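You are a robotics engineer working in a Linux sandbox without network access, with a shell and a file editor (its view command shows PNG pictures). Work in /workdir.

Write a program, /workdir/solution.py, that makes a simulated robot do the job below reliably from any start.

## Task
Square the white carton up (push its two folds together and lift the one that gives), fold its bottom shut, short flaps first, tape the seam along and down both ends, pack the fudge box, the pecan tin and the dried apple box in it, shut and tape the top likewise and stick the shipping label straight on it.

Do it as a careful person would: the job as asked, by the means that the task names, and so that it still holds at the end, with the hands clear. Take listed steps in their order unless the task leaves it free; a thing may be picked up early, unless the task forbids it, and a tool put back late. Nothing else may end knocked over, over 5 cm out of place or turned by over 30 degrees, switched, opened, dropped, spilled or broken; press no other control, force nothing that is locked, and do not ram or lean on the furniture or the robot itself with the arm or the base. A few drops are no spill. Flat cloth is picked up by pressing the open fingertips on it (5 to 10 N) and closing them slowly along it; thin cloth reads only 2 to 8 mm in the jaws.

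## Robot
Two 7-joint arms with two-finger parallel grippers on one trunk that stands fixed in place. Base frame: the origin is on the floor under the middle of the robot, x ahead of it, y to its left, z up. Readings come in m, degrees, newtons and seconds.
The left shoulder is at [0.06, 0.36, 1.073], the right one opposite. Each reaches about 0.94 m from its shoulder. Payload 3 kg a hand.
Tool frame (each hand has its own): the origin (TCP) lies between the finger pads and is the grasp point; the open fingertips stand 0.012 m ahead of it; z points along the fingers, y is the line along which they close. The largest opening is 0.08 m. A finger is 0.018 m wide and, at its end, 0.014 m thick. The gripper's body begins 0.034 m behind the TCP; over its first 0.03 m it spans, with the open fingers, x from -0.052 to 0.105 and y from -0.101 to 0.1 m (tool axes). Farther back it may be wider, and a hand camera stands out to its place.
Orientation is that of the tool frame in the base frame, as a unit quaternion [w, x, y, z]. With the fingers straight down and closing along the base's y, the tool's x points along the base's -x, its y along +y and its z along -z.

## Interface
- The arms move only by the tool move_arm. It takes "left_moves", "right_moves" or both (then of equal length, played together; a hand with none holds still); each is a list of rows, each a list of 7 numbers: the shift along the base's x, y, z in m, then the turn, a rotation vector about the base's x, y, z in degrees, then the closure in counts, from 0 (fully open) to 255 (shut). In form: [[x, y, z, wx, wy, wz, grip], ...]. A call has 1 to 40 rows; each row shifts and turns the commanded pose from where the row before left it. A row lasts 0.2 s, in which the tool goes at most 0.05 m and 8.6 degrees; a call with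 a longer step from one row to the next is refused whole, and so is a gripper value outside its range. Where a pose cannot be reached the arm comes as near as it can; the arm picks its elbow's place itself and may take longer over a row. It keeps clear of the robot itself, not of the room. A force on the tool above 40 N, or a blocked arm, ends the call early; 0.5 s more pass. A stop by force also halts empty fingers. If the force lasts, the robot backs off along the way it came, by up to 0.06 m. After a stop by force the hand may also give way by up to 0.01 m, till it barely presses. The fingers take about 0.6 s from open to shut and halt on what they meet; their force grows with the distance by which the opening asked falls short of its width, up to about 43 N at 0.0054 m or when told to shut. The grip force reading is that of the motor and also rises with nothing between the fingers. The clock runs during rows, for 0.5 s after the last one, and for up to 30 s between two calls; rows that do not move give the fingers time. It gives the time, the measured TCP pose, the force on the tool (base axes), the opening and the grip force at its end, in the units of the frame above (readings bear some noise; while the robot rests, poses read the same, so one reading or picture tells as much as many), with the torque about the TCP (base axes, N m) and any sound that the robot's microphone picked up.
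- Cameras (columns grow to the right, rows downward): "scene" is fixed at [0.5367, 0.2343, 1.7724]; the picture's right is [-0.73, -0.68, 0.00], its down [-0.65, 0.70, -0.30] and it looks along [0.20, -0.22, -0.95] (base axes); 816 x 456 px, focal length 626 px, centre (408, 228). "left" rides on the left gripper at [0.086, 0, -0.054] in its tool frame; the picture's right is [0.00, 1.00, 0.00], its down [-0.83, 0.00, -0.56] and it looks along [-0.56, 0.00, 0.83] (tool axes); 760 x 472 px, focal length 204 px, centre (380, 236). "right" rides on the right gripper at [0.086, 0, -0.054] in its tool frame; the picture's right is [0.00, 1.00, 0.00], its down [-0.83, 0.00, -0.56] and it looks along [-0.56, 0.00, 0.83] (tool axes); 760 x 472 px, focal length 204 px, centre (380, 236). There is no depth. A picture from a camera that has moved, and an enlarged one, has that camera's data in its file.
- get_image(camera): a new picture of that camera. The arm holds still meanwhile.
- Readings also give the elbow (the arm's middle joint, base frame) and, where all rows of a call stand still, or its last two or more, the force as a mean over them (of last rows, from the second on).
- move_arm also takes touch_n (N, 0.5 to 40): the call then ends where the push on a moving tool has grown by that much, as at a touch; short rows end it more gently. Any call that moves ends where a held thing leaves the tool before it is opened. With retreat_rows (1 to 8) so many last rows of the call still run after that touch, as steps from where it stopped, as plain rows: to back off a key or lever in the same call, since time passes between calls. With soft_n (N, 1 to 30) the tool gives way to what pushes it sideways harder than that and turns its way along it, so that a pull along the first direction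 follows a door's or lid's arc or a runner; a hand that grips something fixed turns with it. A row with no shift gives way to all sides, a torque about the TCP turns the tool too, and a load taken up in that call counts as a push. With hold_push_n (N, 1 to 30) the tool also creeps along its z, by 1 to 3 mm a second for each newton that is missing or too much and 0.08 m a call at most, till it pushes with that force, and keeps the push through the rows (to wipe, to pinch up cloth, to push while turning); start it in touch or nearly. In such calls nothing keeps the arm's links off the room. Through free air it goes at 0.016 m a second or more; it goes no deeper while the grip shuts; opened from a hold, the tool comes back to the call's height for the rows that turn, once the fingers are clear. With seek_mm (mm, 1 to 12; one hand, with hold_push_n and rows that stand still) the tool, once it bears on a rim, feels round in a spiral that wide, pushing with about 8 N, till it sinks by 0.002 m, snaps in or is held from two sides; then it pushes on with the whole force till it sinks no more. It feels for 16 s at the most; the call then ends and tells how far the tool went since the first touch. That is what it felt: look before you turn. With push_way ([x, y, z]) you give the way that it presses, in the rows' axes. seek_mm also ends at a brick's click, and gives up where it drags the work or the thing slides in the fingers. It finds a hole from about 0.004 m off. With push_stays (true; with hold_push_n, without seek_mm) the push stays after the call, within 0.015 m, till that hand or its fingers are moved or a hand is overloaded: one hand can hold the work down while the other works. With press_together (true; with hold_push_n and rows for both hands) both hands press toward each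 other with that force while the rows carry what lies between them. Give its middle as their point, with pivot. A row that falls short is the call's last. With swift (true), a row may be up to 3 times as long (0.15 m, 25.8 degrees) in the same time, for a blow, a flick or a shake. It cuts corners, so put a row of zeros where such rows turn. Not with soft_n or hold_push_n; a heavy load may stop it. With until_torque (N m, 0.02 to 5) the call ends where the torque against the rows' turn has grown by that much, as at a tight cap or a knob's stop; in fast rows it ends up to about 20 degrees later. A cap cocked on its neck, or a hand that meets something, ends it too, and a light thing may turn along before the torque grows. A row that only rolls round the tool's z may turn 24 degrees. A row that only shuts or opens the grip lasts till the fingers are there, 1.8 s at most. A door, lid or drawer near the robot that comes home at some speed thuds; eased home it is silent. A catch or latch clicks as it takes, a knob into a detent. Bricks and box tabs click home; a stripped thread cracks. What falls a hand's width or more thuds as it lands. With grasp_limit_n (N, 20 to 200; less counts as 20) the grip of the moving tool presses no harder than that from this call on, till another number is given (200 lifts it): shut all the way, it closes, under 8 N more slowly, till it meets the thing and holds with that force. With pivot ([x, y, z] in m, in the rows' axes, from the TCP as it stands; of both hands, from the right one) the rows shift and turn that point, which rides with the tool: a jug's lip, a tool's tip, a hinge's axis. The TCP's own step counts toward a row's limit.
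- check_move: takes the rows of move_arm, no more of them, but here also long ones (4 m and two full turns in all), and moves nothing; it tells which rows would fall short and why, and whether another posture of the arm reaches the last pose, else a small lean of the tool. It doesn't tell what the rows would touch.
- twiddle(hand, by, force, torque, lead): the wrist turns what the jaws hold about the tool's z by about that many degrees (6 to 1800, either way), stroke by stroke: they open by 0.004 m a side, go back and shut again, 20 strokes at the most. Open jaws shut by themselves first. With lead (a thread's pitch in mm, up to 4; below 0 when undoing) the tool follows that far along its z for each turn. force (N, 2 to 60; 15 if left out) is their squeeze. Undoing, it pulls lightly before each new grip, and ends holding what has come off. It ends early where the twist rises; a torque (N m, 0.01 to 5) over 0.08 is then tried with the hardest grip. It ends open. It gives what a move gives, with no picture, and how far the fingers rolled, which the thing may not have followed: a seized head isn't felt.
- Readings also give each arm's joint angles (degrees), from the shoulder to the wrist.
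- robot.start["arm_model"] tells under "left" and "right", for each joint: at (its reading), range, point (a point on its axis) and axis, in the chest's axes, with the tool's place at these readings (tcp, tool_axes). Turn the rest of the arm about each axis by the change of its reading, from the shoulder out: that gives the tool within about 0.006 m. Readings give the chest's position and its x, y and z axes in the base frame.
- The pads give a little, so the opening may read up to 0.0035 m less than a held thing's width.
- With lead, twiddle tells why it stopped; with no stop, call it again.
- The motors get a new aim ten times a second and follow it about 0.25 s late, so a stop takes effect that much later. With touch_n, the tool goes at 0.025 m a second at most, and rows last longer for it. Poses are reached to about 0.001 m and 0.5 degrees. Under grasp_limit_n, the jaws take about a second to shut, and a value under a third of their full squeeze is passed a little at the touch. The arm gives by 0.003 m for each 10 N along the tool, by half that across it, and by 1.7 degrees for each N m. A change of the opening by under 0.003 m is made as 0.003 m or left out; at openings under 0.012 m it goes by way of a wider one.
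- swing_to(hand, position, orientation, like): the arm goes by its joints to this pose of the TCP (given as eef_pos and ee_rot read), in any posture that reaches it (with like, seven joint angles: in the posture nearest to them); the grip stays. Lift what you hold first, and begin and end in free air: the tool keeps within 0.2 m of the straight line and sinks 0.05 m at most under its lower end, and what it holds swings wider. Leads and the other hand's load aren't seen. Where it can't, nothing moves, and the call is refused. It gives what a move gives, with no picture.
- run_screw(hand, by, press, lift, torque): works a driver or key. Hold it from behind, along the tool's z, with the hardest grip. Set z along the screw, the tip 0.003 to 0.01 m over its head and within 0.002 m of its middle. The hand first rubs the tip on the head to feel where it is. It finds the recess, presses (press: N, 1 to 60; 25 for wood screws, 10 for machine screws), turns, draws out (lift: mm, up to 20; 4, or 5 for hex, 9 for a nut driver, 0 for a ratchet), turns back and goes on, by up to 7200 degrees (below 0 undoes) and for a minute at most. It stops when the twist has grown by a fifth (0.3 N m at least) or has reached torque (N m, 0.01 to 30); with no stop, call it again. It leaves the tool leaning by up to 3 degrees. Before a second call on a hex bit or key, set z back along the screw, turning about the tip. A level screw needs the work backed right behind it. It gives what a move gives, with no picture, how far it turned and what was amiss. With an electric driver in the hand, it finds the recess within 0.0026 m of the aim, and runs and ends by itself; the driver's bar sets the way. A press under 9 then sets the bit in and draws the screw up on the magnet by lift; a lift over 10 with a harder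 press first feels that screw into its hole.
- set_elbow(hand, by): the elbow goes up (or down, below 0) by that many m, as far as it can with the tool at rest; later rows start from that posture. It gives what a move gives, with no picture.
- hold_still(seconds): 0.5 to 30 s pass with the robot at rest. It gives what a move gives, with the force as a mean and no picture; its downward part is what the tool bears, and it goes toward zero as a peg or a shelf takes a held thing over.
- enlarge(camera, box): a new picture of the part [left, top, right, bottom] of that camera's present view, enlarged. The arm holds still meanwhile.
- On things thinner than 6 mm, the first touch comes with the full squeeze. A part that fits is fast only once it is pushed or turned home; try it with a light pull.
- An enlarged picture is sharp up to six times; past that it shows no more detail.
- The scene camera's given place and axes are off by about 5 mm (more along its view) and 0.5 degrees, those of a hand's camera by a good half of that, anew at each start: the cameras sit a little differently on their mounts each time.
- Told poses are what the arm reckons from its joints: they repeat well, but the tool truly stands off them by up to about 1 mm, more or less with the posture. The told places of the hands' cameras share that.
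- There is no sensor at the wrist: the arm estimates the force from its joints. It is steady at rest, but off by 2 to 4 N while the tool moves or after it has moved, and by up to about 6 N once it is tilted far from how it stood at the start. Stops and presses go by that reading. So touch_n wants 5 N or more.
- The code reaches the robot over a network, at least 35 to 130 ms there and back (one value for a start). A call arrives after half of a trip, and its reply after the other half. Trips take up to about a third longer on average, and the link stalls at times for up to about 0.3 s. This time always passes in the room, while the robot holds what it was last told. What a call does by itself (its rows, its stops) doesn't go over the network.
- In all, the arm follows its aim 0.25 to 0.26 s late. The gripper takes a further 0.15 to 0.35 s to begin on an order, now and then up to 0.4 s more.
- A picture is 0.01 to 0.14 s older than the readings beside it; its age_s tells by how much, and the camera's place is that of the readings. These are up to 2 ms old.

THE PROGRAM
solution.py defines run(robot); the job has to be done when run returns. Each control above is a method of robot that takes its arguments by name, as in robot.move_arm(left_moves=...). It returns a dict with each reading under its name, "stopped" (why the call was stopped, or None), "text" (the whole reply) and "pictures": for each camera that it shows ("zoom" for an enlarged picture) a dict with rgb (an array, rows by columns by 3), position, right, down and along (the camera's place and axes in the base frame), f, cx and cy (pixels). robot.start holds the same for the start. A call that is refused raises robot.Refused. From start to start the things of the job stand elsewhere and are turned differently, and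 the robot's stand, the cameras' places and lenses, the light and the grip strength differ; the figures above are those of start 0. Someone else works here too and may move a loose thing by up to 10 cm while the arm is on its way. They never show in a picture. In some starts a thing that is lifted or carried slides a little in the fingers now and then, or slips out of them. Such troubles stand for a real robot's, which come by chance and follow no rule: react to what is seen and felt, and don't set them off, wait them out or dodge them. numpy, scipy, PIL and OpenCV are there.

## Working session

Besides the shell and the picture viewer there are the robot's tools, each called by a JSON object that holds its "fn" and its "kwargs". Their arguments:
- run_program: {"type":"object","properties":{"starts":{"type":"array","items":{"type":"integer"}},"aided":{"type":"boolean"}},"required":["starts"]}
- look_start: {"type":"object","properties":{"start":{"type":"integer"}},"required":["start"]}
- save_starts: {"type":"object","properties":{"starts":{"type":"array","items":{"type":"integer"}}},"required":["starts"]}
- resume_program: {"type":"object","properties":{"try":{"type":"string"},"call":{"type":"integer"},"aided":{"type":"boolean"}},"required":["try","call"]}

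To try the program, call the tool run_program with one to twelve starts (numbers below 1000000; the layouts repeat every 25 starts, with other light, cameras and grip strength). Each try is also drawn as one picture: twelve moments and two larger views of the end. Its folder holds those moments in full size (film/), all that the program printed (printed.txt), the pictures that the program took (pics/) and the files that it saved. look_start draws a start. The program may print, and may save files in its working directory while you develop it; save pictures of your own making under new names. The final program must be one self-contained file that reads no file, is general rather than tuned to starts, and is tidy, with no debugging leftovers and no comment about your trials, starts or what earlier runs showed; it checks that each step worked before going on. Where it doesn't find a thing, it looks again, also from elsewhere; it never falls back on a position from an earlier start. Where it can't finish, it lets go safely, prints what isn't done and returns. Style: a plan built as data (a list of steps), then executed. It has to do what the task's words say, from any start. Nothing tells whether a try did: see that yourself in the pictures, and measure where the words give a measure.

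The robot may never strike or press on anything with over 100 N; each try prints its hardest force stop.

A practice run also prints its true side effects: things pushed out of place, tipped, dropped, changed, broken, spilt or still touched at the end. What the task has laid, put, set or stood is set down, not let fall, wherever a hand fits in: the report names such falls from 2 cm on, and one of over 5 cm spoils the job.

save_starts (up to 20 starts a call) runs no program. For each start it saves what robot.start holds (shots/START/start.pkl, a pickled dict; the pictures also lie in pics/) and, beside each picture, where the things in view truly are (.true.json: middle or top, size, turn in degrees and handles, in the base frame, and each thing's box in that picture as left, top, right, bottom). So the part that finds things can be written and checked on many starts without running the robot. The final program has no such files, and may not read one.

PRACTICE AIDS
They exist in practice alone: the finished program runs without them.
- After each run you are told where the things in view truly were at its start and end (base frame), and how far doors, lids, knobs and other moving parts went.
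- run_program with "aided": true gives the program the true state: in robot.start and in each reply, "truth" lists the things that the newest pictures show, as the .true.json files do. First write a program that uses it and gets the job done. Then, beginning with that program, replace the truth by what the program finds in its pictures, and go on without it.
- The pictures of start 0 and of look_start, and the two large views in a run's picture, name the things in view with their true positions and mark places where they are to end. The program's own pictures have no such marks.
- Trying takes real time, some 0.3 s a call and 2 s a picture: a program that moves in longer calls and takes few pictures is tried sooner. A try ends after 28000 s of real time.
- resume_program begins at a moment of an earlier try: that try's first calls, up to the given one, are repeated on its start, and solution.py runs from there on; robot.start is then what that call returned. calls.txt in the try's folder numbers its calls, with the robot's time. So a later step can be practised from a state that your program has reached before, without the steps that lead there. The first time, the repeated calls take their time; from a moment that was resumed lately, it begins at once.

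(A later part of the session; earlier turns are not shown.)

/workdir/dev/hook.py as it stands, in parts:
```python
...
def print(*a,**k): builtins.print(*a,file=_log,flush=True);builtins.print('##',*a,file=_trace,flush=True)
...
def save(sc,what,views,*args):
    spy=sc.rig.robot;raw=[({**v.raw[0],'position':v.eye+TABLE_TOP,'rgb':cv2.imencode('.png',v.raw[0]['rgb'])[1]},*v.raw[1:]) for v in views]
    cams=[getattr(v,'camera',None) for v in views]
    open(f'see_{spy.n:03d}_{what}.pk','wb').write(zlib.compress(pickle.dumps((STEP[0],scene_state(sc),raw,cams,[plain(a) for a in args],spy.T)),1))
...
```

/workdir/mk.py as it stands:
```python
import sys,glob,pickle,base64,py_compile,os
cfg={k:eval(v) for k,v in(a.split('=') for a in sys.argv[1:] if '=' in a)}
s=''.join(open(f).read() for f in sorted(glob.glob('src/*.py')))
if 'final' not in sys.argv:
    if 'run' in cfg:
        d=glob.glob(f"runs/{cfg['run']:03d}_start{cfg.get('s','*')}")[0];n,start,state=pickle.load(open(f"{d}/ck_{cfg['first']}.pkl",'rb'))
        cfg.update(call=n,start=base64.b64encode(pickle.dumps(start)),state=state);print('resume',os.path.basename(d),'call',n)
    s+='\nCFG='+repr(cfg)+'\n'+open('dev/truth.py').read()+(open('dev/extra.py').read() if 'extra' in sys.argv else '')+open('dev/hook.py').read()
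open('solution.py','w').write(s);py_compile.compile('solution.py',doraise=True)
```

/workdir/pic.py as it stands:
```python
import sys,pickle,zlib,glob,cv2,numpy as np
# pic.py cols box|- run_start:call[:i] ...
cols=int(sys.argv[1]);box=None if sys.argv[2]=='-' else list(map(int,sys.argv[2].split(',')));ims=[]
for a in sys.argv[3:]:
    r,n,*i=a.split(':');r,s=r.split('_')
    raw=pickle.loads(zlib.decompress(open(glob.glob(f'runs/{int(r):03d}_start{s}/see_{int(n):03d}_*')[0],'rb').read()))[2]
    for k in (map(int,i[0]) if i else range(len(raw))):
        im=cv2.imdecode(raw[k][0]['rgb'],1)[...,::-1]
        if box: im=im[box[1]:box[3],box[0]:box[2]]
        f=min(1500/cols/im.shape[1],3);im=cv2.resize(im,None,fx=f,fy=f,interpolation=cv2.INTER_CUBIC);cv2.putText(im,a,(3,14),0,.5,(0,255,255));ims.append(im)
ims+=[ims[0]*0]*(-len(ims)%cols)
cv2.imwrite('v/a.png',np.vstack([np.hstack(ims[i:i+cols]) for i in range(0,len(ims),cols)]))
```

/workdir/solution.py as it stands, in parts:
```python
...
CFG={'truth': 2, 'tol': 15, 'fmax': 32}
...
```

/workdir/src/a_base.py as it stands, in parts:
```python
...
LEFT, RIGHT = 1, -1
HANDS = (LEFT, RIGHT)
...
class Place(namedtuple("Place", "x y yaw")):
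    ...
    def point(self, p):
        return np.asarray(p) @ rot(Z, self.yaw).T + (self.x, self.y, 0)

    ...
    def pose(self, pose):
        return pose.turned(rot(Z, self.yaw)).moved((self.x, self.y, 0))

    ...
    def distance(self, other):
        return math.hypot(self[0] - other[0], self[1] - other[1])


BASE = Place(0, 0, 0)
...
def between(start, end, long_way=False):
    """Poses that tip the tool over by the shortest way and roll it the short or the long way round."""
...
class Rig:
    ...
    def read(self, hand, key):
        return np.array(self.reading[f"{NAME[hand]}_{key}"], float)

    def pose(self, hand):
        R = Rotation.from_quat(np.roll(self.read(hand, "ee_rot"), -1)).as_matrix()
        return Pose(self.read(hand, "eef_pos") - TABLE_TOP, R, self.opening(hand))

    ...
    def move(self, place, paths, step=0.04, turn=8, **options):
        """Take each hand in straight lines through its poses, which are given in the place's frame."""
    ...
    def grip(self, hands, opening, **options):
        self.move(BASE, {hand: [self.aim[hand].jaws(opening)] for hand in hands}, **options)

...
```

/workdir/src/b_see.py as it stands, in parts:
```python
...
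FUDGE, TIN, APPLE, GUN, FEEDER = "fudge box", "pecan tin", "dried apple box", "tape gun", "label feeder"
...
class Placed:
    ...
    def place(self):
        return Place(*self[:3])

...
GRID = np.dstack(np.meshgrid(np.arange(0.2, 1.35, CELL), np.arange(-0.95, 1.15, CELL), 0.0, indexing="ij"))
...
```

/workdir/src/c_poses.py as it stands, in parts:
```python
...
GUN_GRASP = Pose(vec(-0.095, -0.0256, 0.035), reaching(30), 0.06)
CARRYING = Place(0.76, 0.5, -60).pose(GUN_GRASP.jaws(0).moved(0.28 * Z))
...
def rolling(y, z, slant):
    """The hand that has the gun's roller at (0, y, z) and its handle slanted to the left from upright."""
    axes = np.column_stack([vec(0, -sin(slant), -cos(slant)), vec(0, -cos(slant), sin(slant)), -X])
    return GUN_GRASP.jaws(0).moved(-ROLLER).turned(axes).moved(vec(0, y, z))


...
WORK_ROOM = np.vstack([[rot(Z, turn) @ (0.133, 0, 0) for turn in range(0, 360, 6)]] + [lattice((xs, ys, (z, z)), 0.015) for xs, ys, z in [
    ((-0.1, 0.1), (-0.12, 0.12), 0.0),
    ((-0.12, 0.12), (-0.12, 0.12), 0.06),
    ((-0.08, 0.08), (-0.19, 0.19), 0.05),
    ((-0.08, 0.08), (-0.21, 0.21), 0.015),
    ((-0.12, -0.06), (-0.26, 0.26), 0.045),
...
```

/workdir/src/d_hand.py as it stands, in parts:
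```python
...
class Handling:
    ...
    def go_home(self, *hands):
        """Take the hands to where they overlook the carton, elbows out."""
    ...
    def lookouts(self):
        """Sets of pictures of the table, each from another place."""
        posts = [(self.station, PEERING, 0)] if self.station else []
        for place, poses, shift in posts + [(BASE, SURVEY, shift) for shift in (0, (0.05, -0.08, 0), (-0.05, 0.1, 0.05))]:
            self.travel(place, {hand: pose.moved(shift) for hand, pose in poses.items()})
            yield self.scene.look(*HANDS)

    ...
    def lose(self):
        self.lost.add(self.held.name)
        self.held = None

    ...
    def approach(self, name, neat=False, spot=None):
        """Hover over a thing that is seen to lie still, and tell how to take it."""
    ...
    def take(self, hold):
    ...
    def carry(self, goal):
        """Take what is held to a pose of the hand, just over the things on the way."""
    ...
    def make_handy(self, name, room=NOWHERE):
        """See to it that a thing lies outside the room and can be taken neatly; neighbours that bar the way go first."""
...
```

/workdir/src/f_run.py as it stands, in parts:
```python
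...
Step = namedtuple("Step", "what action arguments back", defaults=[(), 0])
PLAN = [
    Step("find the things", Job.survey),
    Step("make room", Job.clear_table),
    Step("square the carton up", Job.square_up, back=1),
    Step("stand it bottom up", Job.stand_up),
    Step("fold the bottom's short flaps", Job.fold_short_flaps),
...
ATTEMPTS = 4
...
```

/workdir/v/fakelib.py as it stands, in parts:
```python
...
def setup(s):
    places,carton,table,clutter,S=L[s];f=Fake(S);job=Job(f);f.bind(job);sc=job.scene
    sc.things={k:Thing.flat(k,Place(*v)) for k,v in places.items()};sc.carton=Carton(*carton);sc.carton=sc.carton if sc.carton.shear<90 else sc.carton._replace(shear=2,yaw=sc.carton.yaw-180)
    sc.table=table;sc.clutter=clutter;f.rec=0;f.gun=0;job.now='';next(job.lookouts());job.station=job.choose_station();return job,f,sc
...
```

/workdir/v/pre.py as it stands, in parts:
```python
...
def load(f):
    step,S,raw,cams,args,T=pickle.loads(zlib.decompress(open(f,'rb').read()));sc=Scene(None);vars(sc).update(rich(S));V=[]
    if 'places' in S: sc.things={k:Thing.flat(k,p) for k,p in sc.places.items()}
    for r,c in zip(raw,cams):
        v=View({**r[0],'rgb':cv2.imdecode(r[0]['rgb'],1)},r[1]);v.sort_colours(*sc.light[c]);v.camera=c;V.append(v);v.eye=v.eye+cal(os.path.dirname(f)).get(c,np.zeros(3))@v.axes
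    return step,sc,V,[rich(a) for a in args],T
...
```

```bash
cd /workdir && grep -E "carton|^[0-9]+ " runs/061_start6/log.txt | head -32 | cut -c1-120; grep -E "^(12[3-9]|13[0-9]|14[5-9]|15[0-9]) " runs/061_start6/trace.txt | sed -E 's/ q\[[^]]*\]//g' | cut -c1-150; grep -E "carton|^[0-9]+ " runs/061_start18/log.txt | head -36 | cut -c1-120
```

```text
0 find the things @0 0s
    carton 3 [ 0.672  0.284 29.   ] [2 0 0 0 0] lying err [-1 3 0 0 0 0 0 0]  
1 make room @5 3s
    carton 57 [ 0.662  0.325 16.375] [2 0 0 0 4] lying err [-3 1 -0 0 4 0 0 0] [0.91 0.   0.03] 
    carton 64 [ 0.649  0.326 13.91 ] [2 0 0 0 0] lying err [-1 0 -0 -0 4 0 -0 0] [0.87 0.   0.  ] 
2 square the carton up @65 148s
    carton 78 [ 0.668  0.262 12.668] [85 -2 1 44 -0] lying err [-1 3 -1 -0 6 -3 6 -1] [0.81 0.01 0.01] 
3 stand it bottom up @79 184s
    carton 89 [ 0.647  0.185 10.053] [83 -4 -0 44 0]  err [-1 1 1 0 0 0 1 1] [0.61 0.   0.01] 
4 fold the bottom's short flaps @90 203s
    carton 97 [ 0.649  0.192 13.109] [87 -1 -0 60 104]  err [4 4 3 -3 -2 -0 -2 1] [0.47 0.   0.  ] 
    carton 102 [ 0.651  0.192 15.84 ] [88 -1 -2 92 92]  err [-3 1 1 1 -0 2 -2 -2] [0.5 0.  0. ] 
5 fold the bottom's long flaps @103 228s
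    carton 122 [ 0.649  0.192 17.949] [88 36 33 88 88]  err [-1 3 1 -0 0 3 2 2] [0.73 0.02 0.01] 
6 tape one half of the bottom @123 262s
    carton 126 [ 0.649  0.191 17.949] [87 75 72 89 89]  err [0 4 0 -0 -1 1 1 1] [0.64 0.   0.  ] 
    carton 130 [ 0.647  0.191 17.949] [87 90 90 90 90]  err [1 4 0 -1 0 -0 0 0] [0.64 0.01 0.  ] 
    carton 168 [ 0.647  0.191 17.949] [87 90 90 90 90]  err [-2 3 1 -1 0 -0 0 0] [0.76 0.   0.  ] 
    carton 175 [ 0.647  0.191 17.949] [87 90 90 90 90]  err [-1 2 1 -1 0 -0 0 0] [0.76 0.01 0.  ] 
6 tape one half of the bottom @175 348s
    carton 180 [ 0.647  0.191 17.949] [87 90 90 90 90]  err [0 5 1 -1 0 0 0 0] [0.55 0.   0.  ] 
    carton 218 [ 0.647  0.191 17.949] [87 90 90 90 90]  err [-1 2 1 -1 0 -0 0 0] [0.76 0.   0.02] 
    carton 233 [ 0.647  0.191 17.949] [87 90 90 90 90]  err [-1 2 1 -1 0 -0 0 0] [0.76 0.   0.01] 
6 tape one half of the bottom @233 436s
    carton 238 [ 0.647  0.191 17.949] [87 90 90 90 90]  err [0 5 1 -1 -5 -0 0 0] [0.54 0.01 0.  ] 
    carton 278 [ 0.647  0.191 17.949] [87 90 90 90 90]  err [-2 3 1 -1 -0 -0 0 0] [0.69 0.   0.01] 
6 tape one half of the bottom @278 511s
    carton 293 [ 0.647  0.191 17.949] [87 90 90 90 90]  err [0 3 1 -1 -0 -3 0 0] [0.56 0.   0.  ] 
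    carton 340 [ 0.649  0.189 16.65 ] [87 90 90 90 90]  err [-1 3 1 -1 0 0 0 0] [0.75 0.   0.  ] 
Not done: tape one half of the bottom; turn the carton round; tape the other half of the bottom; lay the carton on its s
124 265s mo hold_shut:1611<tape_half:1662 |r p[678 110 260] w79.7 F[-1 2 2] 
125 268s mo hold_shut:1613<tape_half:1662 |r p[679 110 208] w49.9 F[-3 1 15] 
127 270s mo hold_shut:1615<tape_half:1662 |r p[676 110 204] w30.7 F[1 1 11] 
128 272s mo hold_shut:1616<tape_half:1662 |r p[676 110 193] w30.4 F[-1 1 15] 
129 273s mo hold_shut:1619<tape_half:1662 |r p[678 110 192] w30.1 F[-2 0 28] 
131 277s mo travel:1122<approach:1261 |l p[666 680 145] w80.0 F[-0 2 -2] |r p[677 110 192] w30.1 F[-2 0 25] 
133 280s mo take:1280<tape_half:1663 |l p[666 683 35] w60.1 F[0 3 -2] |r p[677 109 192] w30.1 F[-2 0 26] 
134 281s mo take:1282<tape_half:1663 |l p[665 683 35] w22.0 F[0 2 -2] |r p[677 110 192] w30.1 F[-2 -0 26] 
135 282s mo take:1284<tape_half:1663 |l p[665 684 55] w22.0 F[-0 2 -7] |r p[677 110 192] w30.1 F[-2 -0 27] 
136 285s mo travel:1122<carry:1294 |l p[690 569 314] w22.0 F[-1 1 -8] |r p[677 110 192] w30.1 F[-2 1 28] 
137 289s mo roll_tape:1642<tape_half:1666 |l p[547 485 475] w22.0 F[2 3 -6] |r p[677 110 192] w30.1 F[-1 1 28] 
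138 292s mo roll_tape:1643<tape_half:1666 |l p[612 281 387] w22.0 F[3 2 -7] |r p[677 110 192] w30.1 F[-3 -0 27] 
139 293s mo feel:1627<roll_tape:1645 |l p[612 281 383] w22.0 F[2 1 -6] |r p[677 110 192] w30.1 F[-2 0 27] 
145 298s mo feel:1627<roll_tape:1645 |l p[612 281 373] w22.0 F[2 4 0] |r p[677 110 192] w30.1 F[-3 -0 27] 
146 304s mo roll_tape:1646<tape_half:1666 |l p[565 424 345] w22.0 F[2 -0 -2] |r p[677 109 192] w30.1 F[-3 -0 27] 
147 309s mo roll_tape:1648<tape_half:1666 |l p[547 482 290] w22.0 F[2 3 -6] |r p[677 110 192] w30.1 F[-3 1 27] 
148 310s mo feel:1627<roll_tape:1650 |l p[548 480 290] w22.0 F[2 2 -6] |r p[677 110 192] w30.1 F[-3 1 27] 
149 311s mo feel:1627<roll_tape:1650 |l p[548 479 291] w22.0 F[1 3 -7] |r p[677 110 192] w30.1 F[-3 2 26] 
150 312s mo feel:1627<roll_tape:1650 |l p[548 478 290] w22.0 F[3 4 -6] |r p[677 110 192] w30.1 F[-3 1 27] 
151 313s mo feel:1627<roll_tape:1650 |l p[549 476 290] w22.0 F[3 3 -6] |r p[677 110 192] w30.1 F[-3 1 27] 
152 314s mo feel:1627<roll_tape:1650 |l p[549 474 290] w22.0 F[1 3 -7] |r p[677 110 192] w30.1 F[-2 0 26] 
153 315s mo feel:1627<roll_tape:1650 |l p[550 474 291] w22.0 F[1 4 -8] |r p[677 110 192] w30.1 F[-2 0 26] 
154 315s mo feel:1627<roll_tape:1650 |l p[551 472 290] w22.0 F[1 5 -8] |r p[677 110 192] w30.1 F[-2 0 26] 
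155 318s mo roll_tape:1651<tape_half:1666 |l p[551 470 248] w22.6 F[1 5 -7] |r p[677 110 192] w30.1 F[-1 1 28] 
156 322s mo roll_tape:1652<tape_half:1666 |l p[582 374 329] w22.6 F[0 4 -6] |r p[677 110 192] w30.1 F[0 2 28] 
157 323s mo roll_tape:1653<tape_half:1666 |l p[568 418 328] w22.6 F[1 2 -7] |r p[677 110 192] w30.1 F[1 2 28] 
158 326s mo roll_tape:1654<tape_half:1666 |l p[542 501 471] w22.6 F[1 3 -7] |r p[677 110 192] w30.1 F[-1 0 28] 
159 328s mo tape_half:1667 |l p[542 501 470] w22.6 F[2 3 -7] |r p[675 110 249] w30.4 F[-3 0 3] 
0 find the things @0 0s
    carton 3 [0.658 0.344 8.   ] [2 0 0 0 0] lying err [780 -429 -176 0 0 0 0 0]  BAD
1 make room @5 3s
2 square the carton up @41 95s
    carton 55 [0.669 0.278 6.934] [85 -2 -0 48 -0] lying err [2 -1 -0 0 2 -6 2 0] [0.76 0.01 0.01] 
3 stand it bottom up @56 130s
    carton 65 [ 0.672  0.21  14.783] [84 -3 -1 48 -0]  err [-3 -3 2 1 3 -5 -1 2] [0.62 0.01 0.04] 
4 fold the bottom's short flaps @66 146s
    carton 73 [ 0.677  0.214 18.759] [87 -1 -1 61 105]  err [-2 -2 -1 0 1 -2 -3 -0] [0.52 0.   0.  ] 
    carton 78 [ 0.677  0.212 18.759] [87 -1 -1 92 92]  err [-0 -1 1 0 -0 1 -2 -2] [0.44 0.   0.  ] 
5 fold the bottom's long flaps @79 171s
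    carton 101 [ 0.677  0.211 20.466] [88 28 32 88 88]  err [2 -2 1 -1 -2 2 -1 0] [0.73 0.01 0.  ] 
6 tape one half of the bottom @102 208s
    carton 105 [ 0.645  0.202 16.332] [87 35 36 88 88]  err [3 -2 1 -1 55 4 -1 -0] [0.51 0.   0.  ] BAD
    carton 109 [0.602 0.199 5.125] [87 35 33 88 88]  err [2 -2 -0 1 -0 57 2 2] [0.33 0.01 0.  ] BAD
    carton 126 [0.595 0.195 8.455] [88 35 31 88 88]  err [-1 -1 1 -0 -1 3 2 1] [0.36 0.   0.09] 
    carton 135 [0.595 0.195 8.455] [88 35 31 88 88]  err [-1 -2 1 -0 -1 3 2 1] [0.36 0.   0.08] 
6 tape one half of the bottom @135 250s
    carton 148 [0.595 0.195 8.746] [87 74 72 89 89]  err [-1 -1 1 0 4 -1 1 -0] [0.29 0.   0.18] 
    carton 152 [0.595 0.195 8.746] [87 90 90 90 90]  err [1 -1 1 -1 -0 -0 0 0] [0.3  0.   0.11] 
    carton 187 [ 0.589  0.189 12.362] [87 90 90 90 90]  err [-2 -2 2 -1 0 0 0 0] [0.36 0.   0.08] 
    carton 194 [ 0.589  0.189 12.362] [87 90 90 90 90]  err [-2 -2 2 -1 0 0 0 0] [0.36 0.   0.06] 
6 tape one half of the bottom @194 348s
    carton 199 [ 0.589  0.189 12.362] [87 90 90 90 90]  err [4 -1 -1 -1 -0 -0 0 0] [0.28 0.   0.02] 
    carton 239 [ 0.582  0.188 15.84 ] [87 90 90 90 90]  err [0 -2 0 -1 0 -0 0 0] [0.34 0.   0.07] 
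    carton 246 [ 0.582  0.188 15.84 ] [87 90 90 90 90]  err [0 -1 1 -1 0 -0 0 0] [0.34 0.   0.06] 
6 tape one half of the bottom @246 431s
    carton 251 [ 0.583  0.188 15.84 ] [87 90 90 90 90]  err [5 0 -1 -1 -0 -3 0 0] [0.26 0.   0.  ] 
Not done: tape one half of the bottom; turn the carton round; tape the other half of the bottom; lay the carton on its s
```

```bash
cd /workdir && cat > v/t1.py <<'E'
import pickle,numpy as np
S,R=pickle.load(open('runs/061_start6/rows.pkl','rb'))
keys=set()
for n,k,a,b in R:
    new=set(b)-keys
    if new: print(n,new,{x:np.shape(y) for x,y in k.items()});keys|=new
E
python3 - < v/t1.py; grep -rn "mean" runs/0[2-5]*/printed.txt runs/0[2-5]*/log.txt 2>/dev/null | head -5 | cut -c1-250; ls runs/061_start6; ls runs/061_start6/film runs/061_start6/pics | head -30
```

```text
move_arm {'right_eef_pos', 'left_gripper_width', 'left_wrist_torque', 'right_ee_rot', 'right_elbow', 'left_grasp_force', 'left_ee_rot', 'left_force', 'right_wrist_torque', "left joints allow a turn about the tool's z of", 'right_joint angles', 'left_eef_pos', 'left_elbow', 'clock', 'right_gripper_width', 'right_grasp_force', "right joints allow a turn about the tool's z of", 'left_joint angles', 'right_force'} {'left_moves': (13, 7), 'right_moves': (13, 7)}
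move_arm {'right_mean force', 'left_mean force'} {'right_moves': (1, 7), 'grasp_limit_n': ()}
move_arm {'right hand out of reach, approached as far as the arm can'} {'right_moves': (8, 7)}
move_arm {'left hand out of reach, approached as far as the arm can'} {'left_moves': (7, 7)}
calls.txt
ck_0.pkl
ck_1.pkl
ck_2.pkl
ck_3.pkl
ck_4.pkl
ck_5.pkl
ck_6.pkl
film
film.png
log.txt
pics
printed.txt
rows.pkl
see_003_dried.pk
see_003_flat.pk
see_003_fudge.pk
see_003_label.pk
see_003_pecan.pk
see_003_tape.pk
see_009_pecan.pk
see_019_dried.pk
see_030_fudge.pk
see_041_tape.pk
see_057_carton.pk
see_064_carton.pk
see_078_carton.pk
see_089_carton.pk
see_097_carton.pk
see_102_carton.pk
see_122_carton.pk
see_126_carton.pk
see_130_carton.pk
see_132_tape.pk
see_168_carton.pk
see_175_carton.pk
see_180_carton.pk
see_182_tape.pk
see_218_carton.pk
see_221_tape.pk
see_224_tape.pk
see_227_tape.pk
see_230_tape.pk
see_233_carton.pk
see_238_carton.pk
see_241_tape.pk
see_243_tape.pk
see_278_carton.pk
see_280_tape.pk
see_293_carton.pk
see_295_tape.pk
see_340_carton.pk
solution.py
trace.txt
runs/061_start6/film:
00_0s.png
01_33s.png
02_59s.png
03_95s.png
04_123s.png
05_159s.png
06_198s.png
07_252s.png
08_310s.png
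09_406s.png
10_511s.png
11_626s.png

runs/061_start6/pics:
000_left.json
000_left.png
000_right.json
000_right.png
000_scene.json
000_scene.png
002_left.json
002_left.png
003_right.json
003_right.png
004_scene.json
004_scene.png
005_zoom.json
005_zoom.png
010_right.json
```

```bash
cd /workdir && cat > v/t1.py <<'E'
import pickle,numpy as np
S,R=pickle.load(open('runs/061_start4/rows.pkl','rb'))
for n,k,a,b in R:
    if 'left_mean force' in b: print(int(b['clock']),[len(y) for x,y in k.items() if 'moves' in x],b['left_mean force'],b['left_force'],b['right_mean force'],b['right_force'])
E
python3 - < v/t1.py | cut -c1-220 | head -12; python3 pic.py 2 130,0,630,330 61_4:90 61_6:241 61_6:280 61_6:295; ls -la v/a.png
```

```text
26 [1] [0.71, 0.3, -0.17] [1.2, -0.4, -0.2] [1.95, 0.52, -0.24] [2.0, 0.5, -0.3]
32 [1] [0.85, 0.95, -0.65] [0.7, 0.9, 0.7] [1.75, 2.12, -0.14] [1.8, 2.1, 0.0]
67 [1] [2.27, 6.76, -0.22] [1.8, 5.9, -0.7] [1.88, -1.75, 6.91] [2.7, -1.0, 7.9]
93 [1] [1.47, 3.92, 0.8] [1.5, 3.8, 0.8] [2.73, 0.96, -0.83] [2.7, 1.0, -0.8]
99 [1] [2.4, 1.8, 1.25] [2.2, 1.8, 1.5] [1.9, 1.81, -0.19] [1.8, 1.8, -0.2]
131 [1] [0.39, 0.98, 4.21] [0.3, 0.6, 4.5] [2.53, 2.18, -0.43] [2.9, 2.9, -0.5]
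144 [1] [4.06, 2.9, 0.96] [5.6, 2.7, 2.0] [0.0, 1.15, 8.68] [-2.1, 0.1, 8.3]
151 [1, 1] [1.35, 4.1, 0.3] [1.5, 3.9, 0.9] [1.76, 2.86, -1.25] [1.7, 3.2, -1.1]
174 [1] [1.07, 0.81, 0.18] [0.1, 2.0, -1.8] [1.57, 0.67, 25.74] [1.6, 0.6, 25.9]
226 [1] [0.88, 1.18, -0.72] [0.8, 1.9, 0.1] [2.04, 0.46, -0.22] [2.2, 0.4, -0.3]
272 [1] [1.7, 0.99, -0.05] [0.8, 0.2, -0.8] [0.95, 1.1, 22.95] [1.0, 1.1, 23.1]
326 [1] [1.71, 1.88, -0.2] [1.5, 1.9, -0.2] [2.42, 1.24, -0.47] [2.3, 1.2, -0.5]
-rw-r--r-- 1 agent agent 2129171 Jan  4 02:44 v/a.png
```

View /workdir/v/a.png

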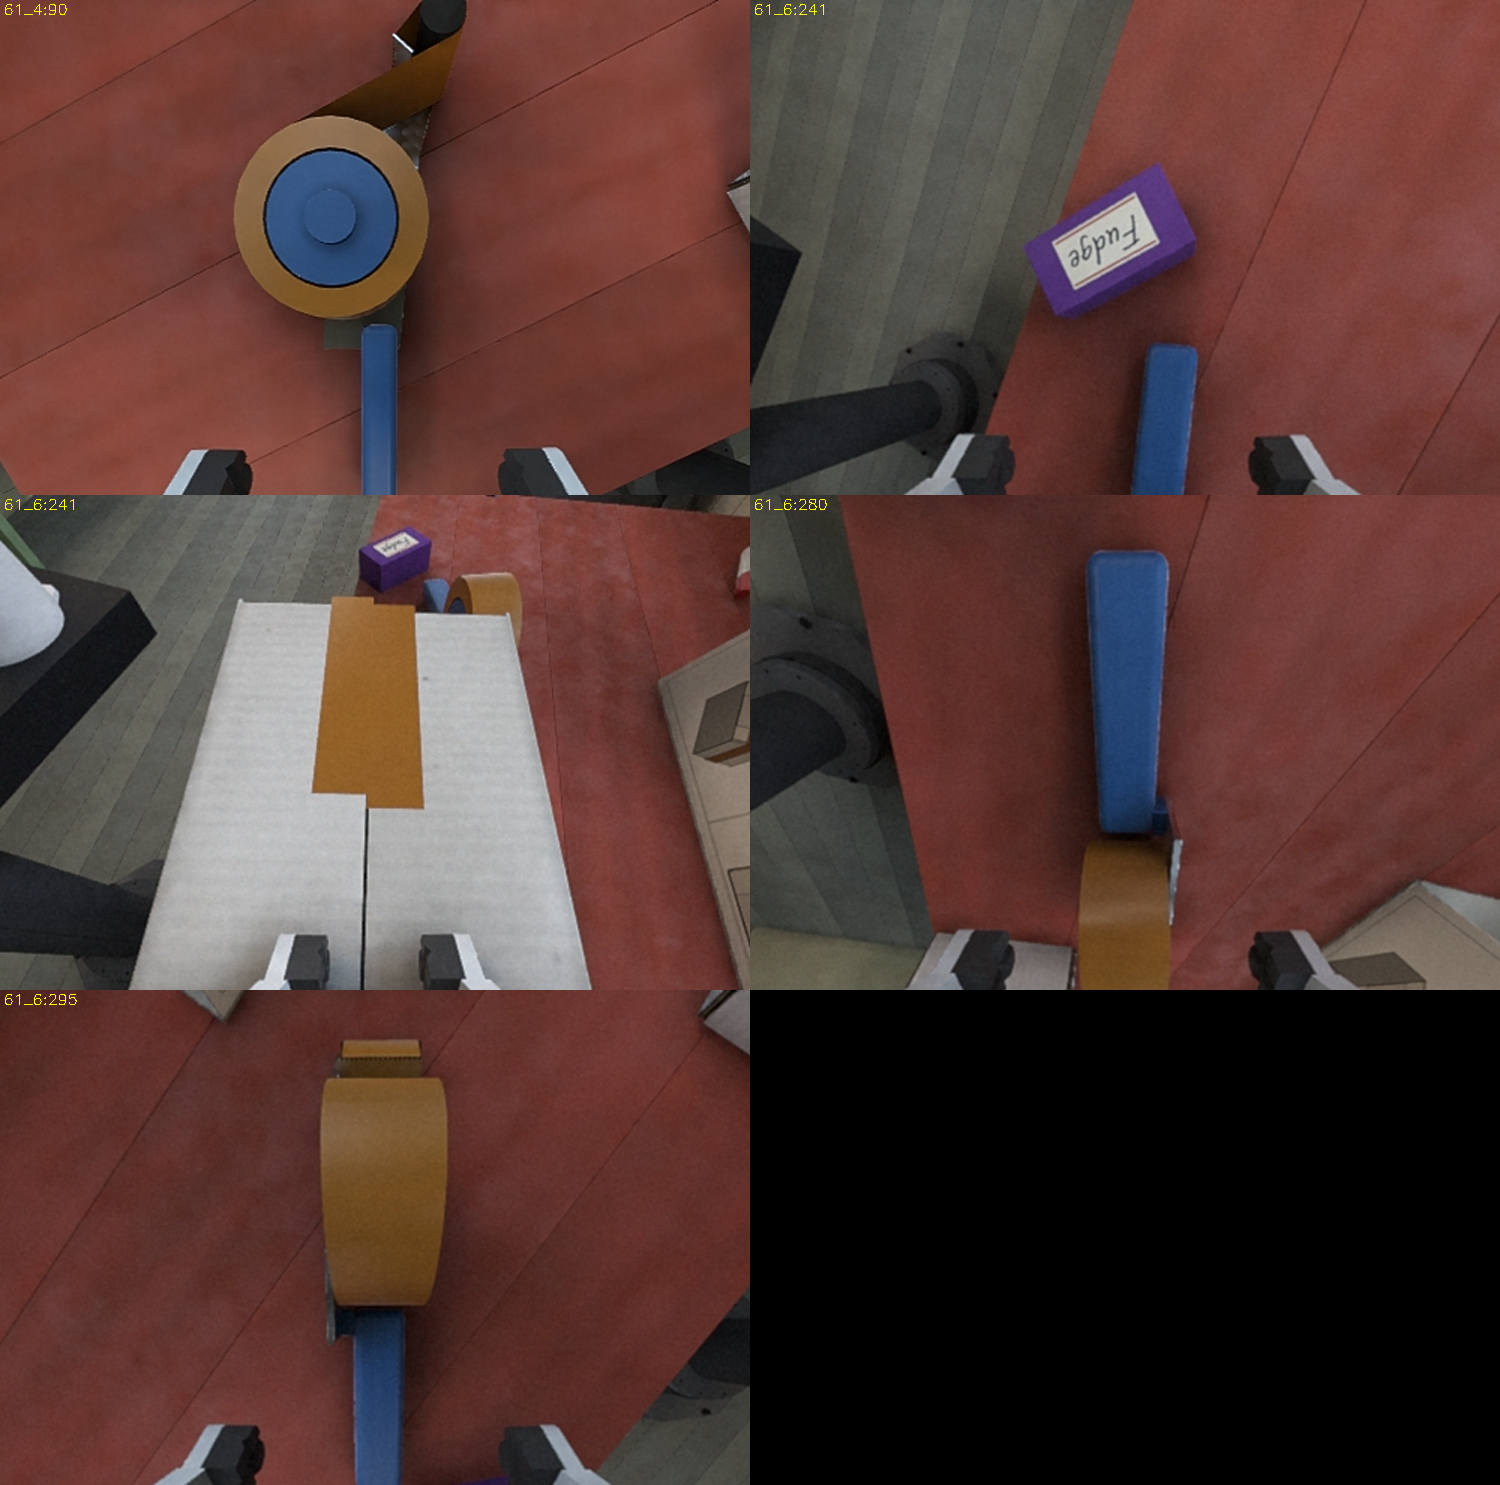

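```bash
cd /workdir && cat v/fake.py; cat > v/t1.py <<'E'
exec(open('v/fakelib.py').read())
for r in (4,10,15):
  S,R=pickle.load(open(f'runs/061_start{r}/rows.pkl','rb'))
  for n,k,a,b in R:
    m=k.get('left_moves')
    if m and len(m)==2 and abs(m[0][2]-.01)<1e-6 and abs(b['left_gripper_width']-.022)<.002:
        Rm=Rotation.from_quat(np.roll(b['left_ee_rot'],-1)).as_matrix()@GUN_GRASP.R.T
        print(r,np.array(b['left_force'])-a['left_mean force'],(np.array(b['left_wrist_torque'])-a['left_wrist_torque'])@Rm)
for s in range(25):
    job,f,sc=setup(s);arm=job.rig.arms
    print(s,np.array(job.station),'edge %.2f'%GRID[sc.table&(abs(GRID[...,1]-job.station.y)<.01)][:,0].min(),' '.join(f"{n[:3]}({t.x:.2f},{t.y:.2f},{t.yaw:.0f}|{min(t.place.distance(arm[h].shoulder) for h in HANDS):.2f})" for n,t in sc.things.items()))
E
python3 - < v/t1.py
```

```text
exec(open('v/fakelib.py').read())
cv2.setNumThreads(1)
tiles=[];allp=[]
for s in eval(os.environ.get('S','range(25)')):
    places,carton,table,clutter,S=L[s];f=Fake(S);job=Job(f);f.bind(job);sc=job.scene;t0=time.time()
    sc.things={k:Thing.flat(k,Place(*v)) for k,v in places.items()};sc.carton=Carton(*carton);sc.carton=sc.carton if sc.carton.shear<90 else sc.carton._replace(shear=2,yaw=sc.carton.yaw-180);sc.table=table;sc.clutter=clutter;f.rec=0;f.gun=0
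    im=np.zeros(GRID.shape,np.uint8);im[table]=(90,30,30);im[clutter]=(120,120,60)
    def draw(col):
        for b in sc.bodies(): m=footprint(b);im[m&(depth(m)<.008)]=col
    draw((150,150,150));sw=[]
    next(job.lookouts());job.station=job.choose_station()
    print(s,'station',np.array(job.station),'D',round(job.station.distance((.06,-.36)),3))
    for i,st in enumerate(PLAN[1:],1):
        f.notes={};n=job.now=st.action.__name__;job.tp={1:False,-1:False}
        if 'mess' in globals(): mess(job,i,n,st)
        before=dict(sc.things);f.rec=n in('fold_short_flaps','fold_long_flaps','spin','lay_down','spread_flaps');f.gun=n=='tape_half'
        try: st.action(job,*st.arguments)
        except Exception as e: print('  ',i,n,'EXC',repr(e) if isinstance(e,Trouble) else traceback.format_exc()[-400:]);break
        mv=[k[:5] for k in sc.things if sc.things[k].place.distance(before[k])>.001 and not(n=='pack' and k==st.arguments[0])]
        sw+=[f'{i}{k[2]}' for k in f.notes if k in('swl','swr')];f.notes={k:v for k,v in f.notes.items() if k not in('swl','swr') or VERB}
        if f.notes or mv: print('  ',i,n,mv or '',str(f.notes or '').replace('array',''))
        if n=='spin' and i<10: draw((0,255,0))
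    print('   t',round(f.t),round(time.time()-t0),'swings',*sw)
    t=np.ascontiguousarray(im[30:190,70:360][::-1,::-1]);cv2.putText(t,str(s),(3,14),0,.5,(255,255,255));tiles.append(t);allp+=f.pts
tiles+=[tiles[0]*0]*(-len(tiles)%5)
Image.fromarray(np.vstack([np.hstack(tiles[i:i+5]) for i in range(0,len(tiles),5)])).save(os.environ.get('O','v/a.png'))
if VERB:
    p=np.vstack(allp)
    for y in np.arange(.28,-.3,-.02): print(f'{y:5.2f}',' '.join((lambda m:f'{p[m,2].min()*1000:3.0f}' if m.any() else '  .')((abs(p[:,0]-x)<=.01)&(abs(p[:,1]-y)<=.01)) for x in np.arange(-.22,.22,.02)))
4 [-0.11  1.1  -4.03] [ 0.137 -0.447  0.144]
4 [ 0.03  0.59 -4.58] [0.042 0.396 0.119]
4 [ 1.2  -1.39 -3.95] [0.09  0.378 0.19 ]
4 [-0.12 -0.41 -4.03] [ 0.062  0.442 -0.051]
4 [ 0.19  1.85 -5.53] [-0.245 -0.229  0.001]
4 [ 0.49 -0.26 -4.27] [ 0.181 -0.156  0.289]
10 [ 0.91  0.82 -3.64] [ 0.373 -0.614  0.179]
10 [-1.61  0.23 -4.05] [0.195 0.369 0.001]
10 [-0.67  3.34 -5.18] [-0.054  0.097 -0.35 ]
10 [-0.44  2.4  -3.54] [-0.429  0.112 -0.151]
10 [-0.84 -0.29 -4.25] [-0.087 -0.006  0.139]
10 [-0.61 -0.86 -4.39] [-0.128 -0.442 -0.097]
15 [ 1.35  0.16 -5.6 ] [-0.154 -0.583 -0.242]
15 [-0.14 -1.43 -2.19] [-0.102  0.457  0.161]
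15 [ 1.51  0.14 -4.29] [-0.098  0.233 -0.101]
15 [ 0.64 -1.85 -3.39] [0.151 1.119 0.108]
0 [0.675 0.125 0.   ] edge 0.53 fud(0.61,-0.24,-86|0.57) pec(0.70,-0.24,3|0.65) dri(0.69,-0.44,42|0.64) lab(0.82,-0.25,0|0.77) tap(0.77,0.44,-5|0.72)
1 [0.68 0.12 0.  ] edge 0.58 fud(0.62,-0.19,-143|0.59) pec(0.82,-0.34,78|0.76) dri(0.62,-0.34,-80|0.56) lab(0.77,-0.20,-19|0.73) tap(0.93,0.48,-18|0.88)
2 [0.615 0.17  0.   ] edge 0.48 fud(0.63,-0.02,-164|0.66) pec(0.69,-0.17,56|0.66) dri(0.90,-0.07,101|0.89) lab(0.82,0.05,26|0.82) tap(0.63,0.64,-2|0.64)
3 [0.655 0.13  0.   ] edge 0.52 fud(0.70,-0.18,-90|0.67) pec(0.62,-0.04,-77|0.65) dri(0.60,-0.15,156|0.57) lab(0.79,-0.13,0|0.76) tap(0.80,0.65,-23|0.80)
4 [0.67 0.13 0.  ] edge 0.57 fud(0.61,-0.16,-93|0.59) pec(0.81,-0.30,-7|0.75) dri(0.56,-0.27,266|0.51) lab(0.82,-0.20,-7|0.78) tap(0.86,0.49,-12|0.81)
5 [0.67  0.085 0.   ] edge 0.56 fud(0.60,-0.20,36|0.56) pec(0.80,-0.16,-176|0.76) dri(0.59,-0.38,46|0.54) lab(0.81,-0.28,-6|0.75) tap(0.84,0.40,-12|0.78)
6 [0.655 0.16  0.   ] edge 0.55 fud(0.69,-0.10,-122|0.69) pec(0.70,0.02,-169|0.73) dri(0.83,-0.12,231|0.80) lab(0.86,0.04,29|0.86) tap(0.74,0.63,8|0.73)
7 [0.645 0.185 5.   ] edge 0.55 fud(0.70,-0.07,-59|0.70) pec(0.90,0.20,-104|0.86) dri(0.70,-0.20,-72|0.66) lab(0.85,-0.07,-30|0.84) tap(0.77,0.56,-24|0.74)
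8 [0.67 0.13 0.  ] edge 0.54 fud(0.80,-0.38,-105|0.74) pec(0.66,-0.16,-134|0.63) dri(0.66,-0.31,-31|0.61) lab(0.79,-0.21,18|0.75) tap(0.88,0.51,-0|0.83)
9 [0.67 0.13 0.  ] edge 0.55 fud(0.59,-0.22,-84|0.55) pec(0.81,-0.27,52|0.75) dri(0.70,-0.27,-80|0.64) lab(0.83,-0.15,1|0.80) tap(0.78,0.54,-6|0.74)
10 [0.675 0.065 0.   ] edge 0.55 fud(0.63,-0.28,72|0.58) pec(0.80,-0.40,-93|0.74) dri(0.59,-0.49,192|0.54) lab(0.77,-0.23,-14|0.72) tap(0.94,0.34,-23|0.88)
11 [0.69 0.14 0.  ] edge 0.59 fud(0.70,-0.15,-40|0.67) pec(0.87,0.01,-132|0.88) dri(0.77,-0.27,-85|0.72) lab(0.92,-0.13,-8|0.89) tap(0.90,0.56,-20|0.86)
12 [ 0.68  0.12 -5.  ] edge 0.57 fud(0.68,-0.24,3|0.63) pec(0.51,-0.43,-43|0.45) dri(0.64,-0.37,61|0.58) lab(0.80,-0.22,-25|0.76) tap(0.96,0.39,-45|0.90)
13 [0.68 0.18 0.  ] edge 0.58 fud(0.65,-0.04,-164|0.67) pec(0.76,-0.04,-52|0.77) dri(0.65,-0.14,8|0.63) lab(0.87,-0.03,-10|0.88) tap(0.88,0.61,-26|0.85)
14 [0.635 0.075 0.   ] edge 0.52 fud(0.71,-0.35,6|0.65) pec(0.60,-0.22,53|0.56) dri(0.56,-0.34,253|0.50) lab(0.77,-0.22,13|0.72) tap(0.77,0.39,3|0.71)
15 [ 0.67  0.13 -5.  ] edge 0.56 fud(0.62,-0.09,163|0.62) pec(0.78,-0.07,-39|0.78) dri(0.60,-0.26,169|0.55) lab(0.75,-0.21,17|0.71) tap(0.84,0.47,-14|0.79)
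16 [0.65  0.165 0.   ] edge 0.54 fud(0.65,-0.03,176|0.67) pec(0.81,0.08,-21|0.81) dri(0.73,-0.16,127|0.70) lab(0.87,-0.05,-16|0.87) tap(0.86,0.60,7|0.84)
17 [0.595 0.22  0.   ] edge 0.48 fud(0.60,-0.06,-78|0.62) pec(0.70,-0.05,31|0.71) dri(0.64,-0.17,5|0.61) lab(0.86,-0.01,-8|0.87) tap(0.67,0.66,-19|0.68)
18 [ 0.655  0.175 10.   ] edge 0.56 fud(0.86,-0.11,-53|0.84) pec(0.76,0.10,-73|0.75) dri(0.74,-0.17,204|0.70) lab(0.90,0.07,12|0.89) tap(0.68,0.68,12|0.70)
19 [0.67 0.13 0.  ] edge 0.53 fud(0.65,-0.14,3|0.63) pec(0.72,-0.01,-122|0.75) dri(0.77,-0.15,181|0.74) lab(0.87,-0.07,16|0.86) tap(0.76,0.71,15|0.78)
20 [  0.625   0.31  -10.   ] edge 0.50 fud(0.62,0.08,106|0.63) pec(0.80,-0.05,113|0.81) dri(0.69,-0.11,168|0.68) lab(0.75,0.10,-11|0.74) tap(0.79,0.70,-17|0.81)
21 [ 0.67  0.13 -5.  ] edge 0.52 fud(0.67,-0.15,-131|0.64) pec(0.56,-0.08,67|0.57) dri(0.77,-0.21,-80|0.72) lab(0.81,-0.09,2|0.80) tap(0.75,0.60,-4|0.73)
22 [0.62  0.195 0.   ] edge 0.51 fud(0.62,-0.07,161|0.63) pec(0.63,-0.17,110|0.60) dri(0.79,-0.20,171|0.75) lab(0.79,-0.02,-1|0.80) tap(0.77,0.66,-14|0.77)
23 [0.685 0.1   5.   ] edge 0.55 fud(0.53,-0.32,-120|0.47) pec(0.55,-0.19,29|0.52) dri(0.66,-0.41,198|0.60) lab(0.69,-0.25,-13|0.64) tap(0.85,0.32,-18|0.79)
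24 [0.66 0.14 0.  ] edge 0.52 fud(0.66,-0.11,-179|0.65) pec(0.64,-0.26,-105|0.59) dri(0.76,-0.26,-88|0.71) lab(0.87,-0.13,7|0.84) tap(0.82,0.59,7|0.80)
```

```bash
cd /workdir && cp -r src dev/src_061 && cat v/rep.py; echo ----; cat v/seekall.py; echo ----; cat v/fitall.py; echo ---; cat dev/extra.py; ls runs/*/see_*tape.pk | wc -l; ls runs/*/see_*flat.pk
```

```text
exec(open('v/pre.py').read())
def calls():
    for f in sorted(glob.glob('runs/*/rows.pkl'))[:12]:
        S,R=pickle.load(open(f,'rb'));rig=Rig(R_(S))
        for i,(n,k,a,b) in enumerate(R):
            if n!='move_arm': continue
            for h in HANDS:
                rows=k.get(NAME[h]+'_moves')
                if not rows: continue
                rig.reading=a;p=rig.pose(h);q0=rig.joints(h);P=[]
                for r in rows: p=Pose(p.p+r[:3],Rotation.from_rotvec(r[3:6],degrees=True).as_matrix()@p.R,0);P.append(p)
                rig.reading=b;yield f[5:-9],i,h,rig.arms[h],q0,P,rig.joints(h)
----
exec(open('v/pre.py').read())
cv2.setNumThreads(1);E={}
for f in sorted(glob.glob(os.environ.get('G','runs/05[2-5]*')+'/see_*.pk')):
    if f.endswith(('carton.pk','flat.pk')): continue
    step,sc,V,a,T=load(f);name=a[0];P=true_places(T).get(name)
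    if P is None: continue
    if step==0: sc.things={k:Thing.flat(k,p) for k,p in true_places(T).items() if list(KINDS).index(k)<list(KINDS).index(name)}|{k:v for k,v in sc.things.items() if k==GUN}
    ok=sc.seek(name,V,fallen=bool(os.environ.get('FALLEN')) and name!=FEEDER)
    if not ok: print(f,'MISSED');continue
    p=sc.things[name];e=np.r_[(np.array(p[:2])-P[:2])*1000,wrap(p.yaw-P.yaw,p.period)]
    if (abs(e)>(5,5,4)).any() or p.stance or abs(p.lift)>.005 or max(abs(p.roll),abs(p.pitch))>6: print(f,I(e),np.round(p[3:7],3))
    if abs(e).max()<15: E.setdefault((name,step>0),[]).append(e)
for k,e in sorted(E.items()): e=np.array(e);print(k,len(e),e.mean(0).round(1),np.sqrt((e**2).mean(0)).round(1))
----
exec(open('v/pre.py').read())
cv2.setNumThreads(1)
fs=sorted(glob.glob(os.environ.get('G','runs/05[2-5]*')+'/see_*carton.pk'))[int(os.environ.get('O',0))::int(os.environ.get('N',1))]
TS=eval(os.environ.get('T','[None]'));E=[[] for _ in TS];tm=0
for f in fs:
    step,sc,V,a,T=load(f)
    if true_carton(T,a[0]) is None or a[0].shear<10: continue
    for k,tu in enumerate(TS):
        if tu: TUNE[:]=tu
        t0=time.time();an=np.random.rand()*360;D=float(os.environ.get("D",0));c,m=sc.fit_carton(V,[g.at(g.place.shifted(D*cos(an),D*sin(an),D*200*np.random.uniform(-1,1))) for g in a]);tm+=time.time()-t0;t=true_carton(T,c)
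        e=np.r_[t.place.local(c.place.point((0,0,0)))[:2]*1000,np.array(c[2:8])-t[2:8]];E[k].append(np.r_[e,len(V)])
        if len(TS)==1 and((abs(e)>(5,5,2.2,4,10,10,15,15)).any() or os.environ.get('A')): print(f[5:-10],step,len(V),I(t[3:8]),'err',I(e),np.round(m,2))
for tu,e in zip(TS,E):
    e=np.array(e);print(tu,len(e),'mean',e.mean(0)[:4].round(1),'rms',np.sqrt((e**2).mean(0))[:8].round(1),'max',I(abs(e).max(0)[:8]),'single rms',np.sqrt((e[e[:,8]==1]**2).mean(0))[:4].round(1))
print(tm/len(fs)/len(TS))
---
def ltest(self):
    rig,scene=self.rig,self.scene;self.go_home(*HANDS)
    self.travel(scene.things[FEEDER].place, {RIGHT: peeling(-0.04, 0.15, OPEN)}, then={RIGHT: [peeling(0, 0, 0), peeling(-0.05, 0.083, 0)]})
    feeder = self.sight(FEEDER, RIGHT).place
    self.travel(BASE,{LEFT:Pose(vec(0.70,0.04,0.095),rot(Z,25)@lean(LEFT,60)@rot(Z,-90),OPEN)})
    pic=rig.picture(LEFT)
    def snap(p,half=.1):
        d=feeder.point(p)+TABLE_TOP-pic['position'];z=d@pic['along'];u,v=pic['cx']+pic['f']*(d@pic['right'])/z,pic['cy']+pic['f']*(d@pic['down'])/z;w=pic['f']*half/z
        rig.robot.enlarge(camera='left',box=[int(u-w),int(max(0,v-w*.7)),int(u+w),int(v+w*.7)])
    rig.move(feeder, {RIGHT: [peeling(-0.02, 0, 0.024)]}, 0.03);snap((-.02,0,.08))
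    rig.move(feeder, {RIGHT: [peeling(0.001, 0, 0.024)]}, 0.005);snap((-.02,0,.08))
    rig.move(feeder, {RIGHT: [peeling(0.003, 0.006, 0.012)]}, 0.005);snap((-.02,0,.08))
    rig.move(feeder, {RIGHT: [peeling(0.005, 0.011, 0.0)]}, 0.005, grasp_limit_n=200);rig.grip([RIGHT],0);snap((-.02,0,.08))
    for x,z in ((0,.025),(-.015,.045),(-.03,.065),(-.04,.085)):
        rig.move(feeder, {RIGHT: [peeling(x,z,0)]}, 0.007);snap((-.02,0,.1+z/3),.12)
    for x,z in ((-.0,.085),(0,.06),(0,.04),(0,.02)):
        rig.move(feeder, {RIGHT: [peeling(x,z,0)]}, 0.007);snap((-.02,0,.1+z/3),.12)
PLAN[1:]=[Step('label test',ltest)];ATTEMPTS=1
113
runs/052_start1/see_003_flat.pk
runs/052_start3/see_003_flat.pk
runs/052_start37/see_003_flat.pk
runs/052_start4/see_003_flat.pk
runs/053_start1/see_003_flat.pk
runs/053_start37/see_003_flat.pk
runs/054_start0/see_003_flat.pk
runs/054_start10/see_003_flat.pk
runs/054_start16/see_003_flat.pk
runs/054_start20/see_003_flat.pk
runs/054_start23/see_003_flat.pk
runs/054_start8/see_003_flat.pk
runs/055_start1/see_003_flat.pk
runs/055_start12/see_003_flat.pk
runs/055_start3/see_003_flat.pk
runs/055_start5/see_003_flat.pk
runs/057_start1/see_003_flat.pk
runs/057_start3/see_003_flat.pk
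runs/058_start1/see_003_flat.pk
runs/059_start3/see_003_flat.pk
runs/060_start10/see_003_flat.pk
runs/061_start0/see_003_flat.pk
runs/061_start10/see_003_flat.pk
runs/061_start11/see_003_flat.pk
runs/061_start15/see_003_flat.pk
runs/061_start18/see_003_flat.pk
runs/061_start23/see_003_flat.pk
runs/061_start4/see_003_flat.pk
runs/061_start6/see_003_flat.pk
```

```bash
cd /workdir && cat v/pre.py; cat > dev/extra.py <<'E'
def droptest(self):
    rig,scene=self.rig,self.scene;self.go_home(*HANDS)
    rng=np.random.default_rng(int(abs(rig.robot.start['left_eef_pos'][0])*1e4)+CFG.get('seed',0))
    self.make_handy(GUN,self.station.point(WORK_ROOM))
    self.take(self.approach(GUN,neat=True));self.carry(CARRYING)
    path=between(rig.aim[LEFT],self.station.pose(rolling(.2,rng.choice([.176,.104])+.12,40)));k=int(rng.uniform(.1,1)*len(path))+1
    rig.move(BASE,{LEFT:path[:k]},.049,8.5);print('drop at',k,len(path),rig.aim[LEFT].p)
    rig.grip([LEFT],.04);rig.grip([LEFT],.06);self.lose()
    for views in islice(self.lookouts(),2):
        save(scene,'tape',views,GUN);t=rig.robot.T.get('blue tape gun')
    print(t and {k:t[k] for k in('centre','yaw','handles')})
PLAN[1:]=[Step('drop test',droptest)];ATTEMPTS=1
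E
python3 mk.py truth=2 tol=15 extra zoom=0
```

```text
import glob,pickle,time,zlib,os
exec(compile(''.join(open(f).read() for f in sorted(glob.glob('src/*.py'))),'sol','exec'))
exec(open('dev/truth.py').read())
from PIL import Image
np.set_printoptions(precision=3,suppress=True,linewidth=170)
def I(v): return '['+' '.join(f'{x:.0f}' for x in v)+']'
L=pickle.load(open('dev/layouts.pkl','rb'))
class R_:
    def __init__(s,S): s.start=S
rig=Rig(R_(L[0][4]))
def rich(x):
    if isinstance(x,tuple) and x and isinstance(x[0],str) and x[0][0]=='@': return globals()[x[0][1:]](*x[1])
    if isinstance(x,dict): return {k:rich(v) for k,v in x.items()}
    return x
CAL={}
def cal(d):
    if d not in CAL:
        CAL[d]={}
        if 54<=int(d[5:8])<=55 and not os.environ.get('NOCAL'):
            V=load(d+'/see_003_flat.pk')[2];S,rows=pickle.load(open(d+'/rows.pkl','rb'));r=Rig(R_(S));r.reading=rows[0][3]
            CAL[d]={v.camera:v.axes@r.pose(v.camera).R@v.mount_error(r.pose(v.camera)) for v in V}
    return CAL[d]
def load(f):
    step,S,raw,cams,args,T=pickle.loads(zlib.decompress(open(f,'rb').read()));sc=Scene(None);vars(sc).update(rich(S));V=[]
    if 'places' in S: sc.things={k:Thing.flat(k,p) for k,p in sc.places.items()}
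    for r,c in zip(raw,cams):
        v=View({**r[0],'rgb':cv2.imdecode(r[0]['rgb'],1)},r[1]);v.sort_colours(*sc.light[c]);v.camera=c;V.append(v);v.eye=v.eye+cal(os.path.dirname(f)).get(c,np.zeros(3))@v.axes
    return step,sc,V,[rich(a) for a in args],T
PAL=np.array([(255,255,255),(150,40,40),(160,60,220),(60,120,255),(0,200,0),(240,220,0),(255,130,0),(110,130,160),(40,40,40),(0,90,90)],np.uint8)
def crop(v,solids,size=400,pad=.35,cls=False,more=()):
    im=(PAL[v.colours] if cls else np.clip(v.rgb,0,255).astype(np.uint8)).copy();p=v.project(np.vstack(solids));c=(p.min(0)+p.max(0))/2;h=np.ptp(p,axis=0).max()*(.5+pad);k=size/2/h
    im=cv2.warpAffine(im,np.array([[k,0,size/2-k*c[0]],[0,k,size/2-k*c[1]]]),(size,size),flags=cv2.INTER_NEAREST if cls else cv2.INTER_CUBIC)
    for S,col in((solids,(0,255,0)),(more,(255,0,255))):
        for s in S: cv2.polylines(im,[cv2.convexHull(np.rint(((v.project(s)-c)*k+size/2)*16).astype(np.int32))],True,col,1,cv2.LINE_AA,4)
    return im
def sheet(tiles,cols=4,out='v/a.png'):
    tiles=list(tiles)+[tiles[0]*0]*(-len(tiles)%cols);Image.fromarray(np.vstack([np.hstack(tiles[i:i+cols]) for i in range(0,len(tiles),cols)])).save(out)
```

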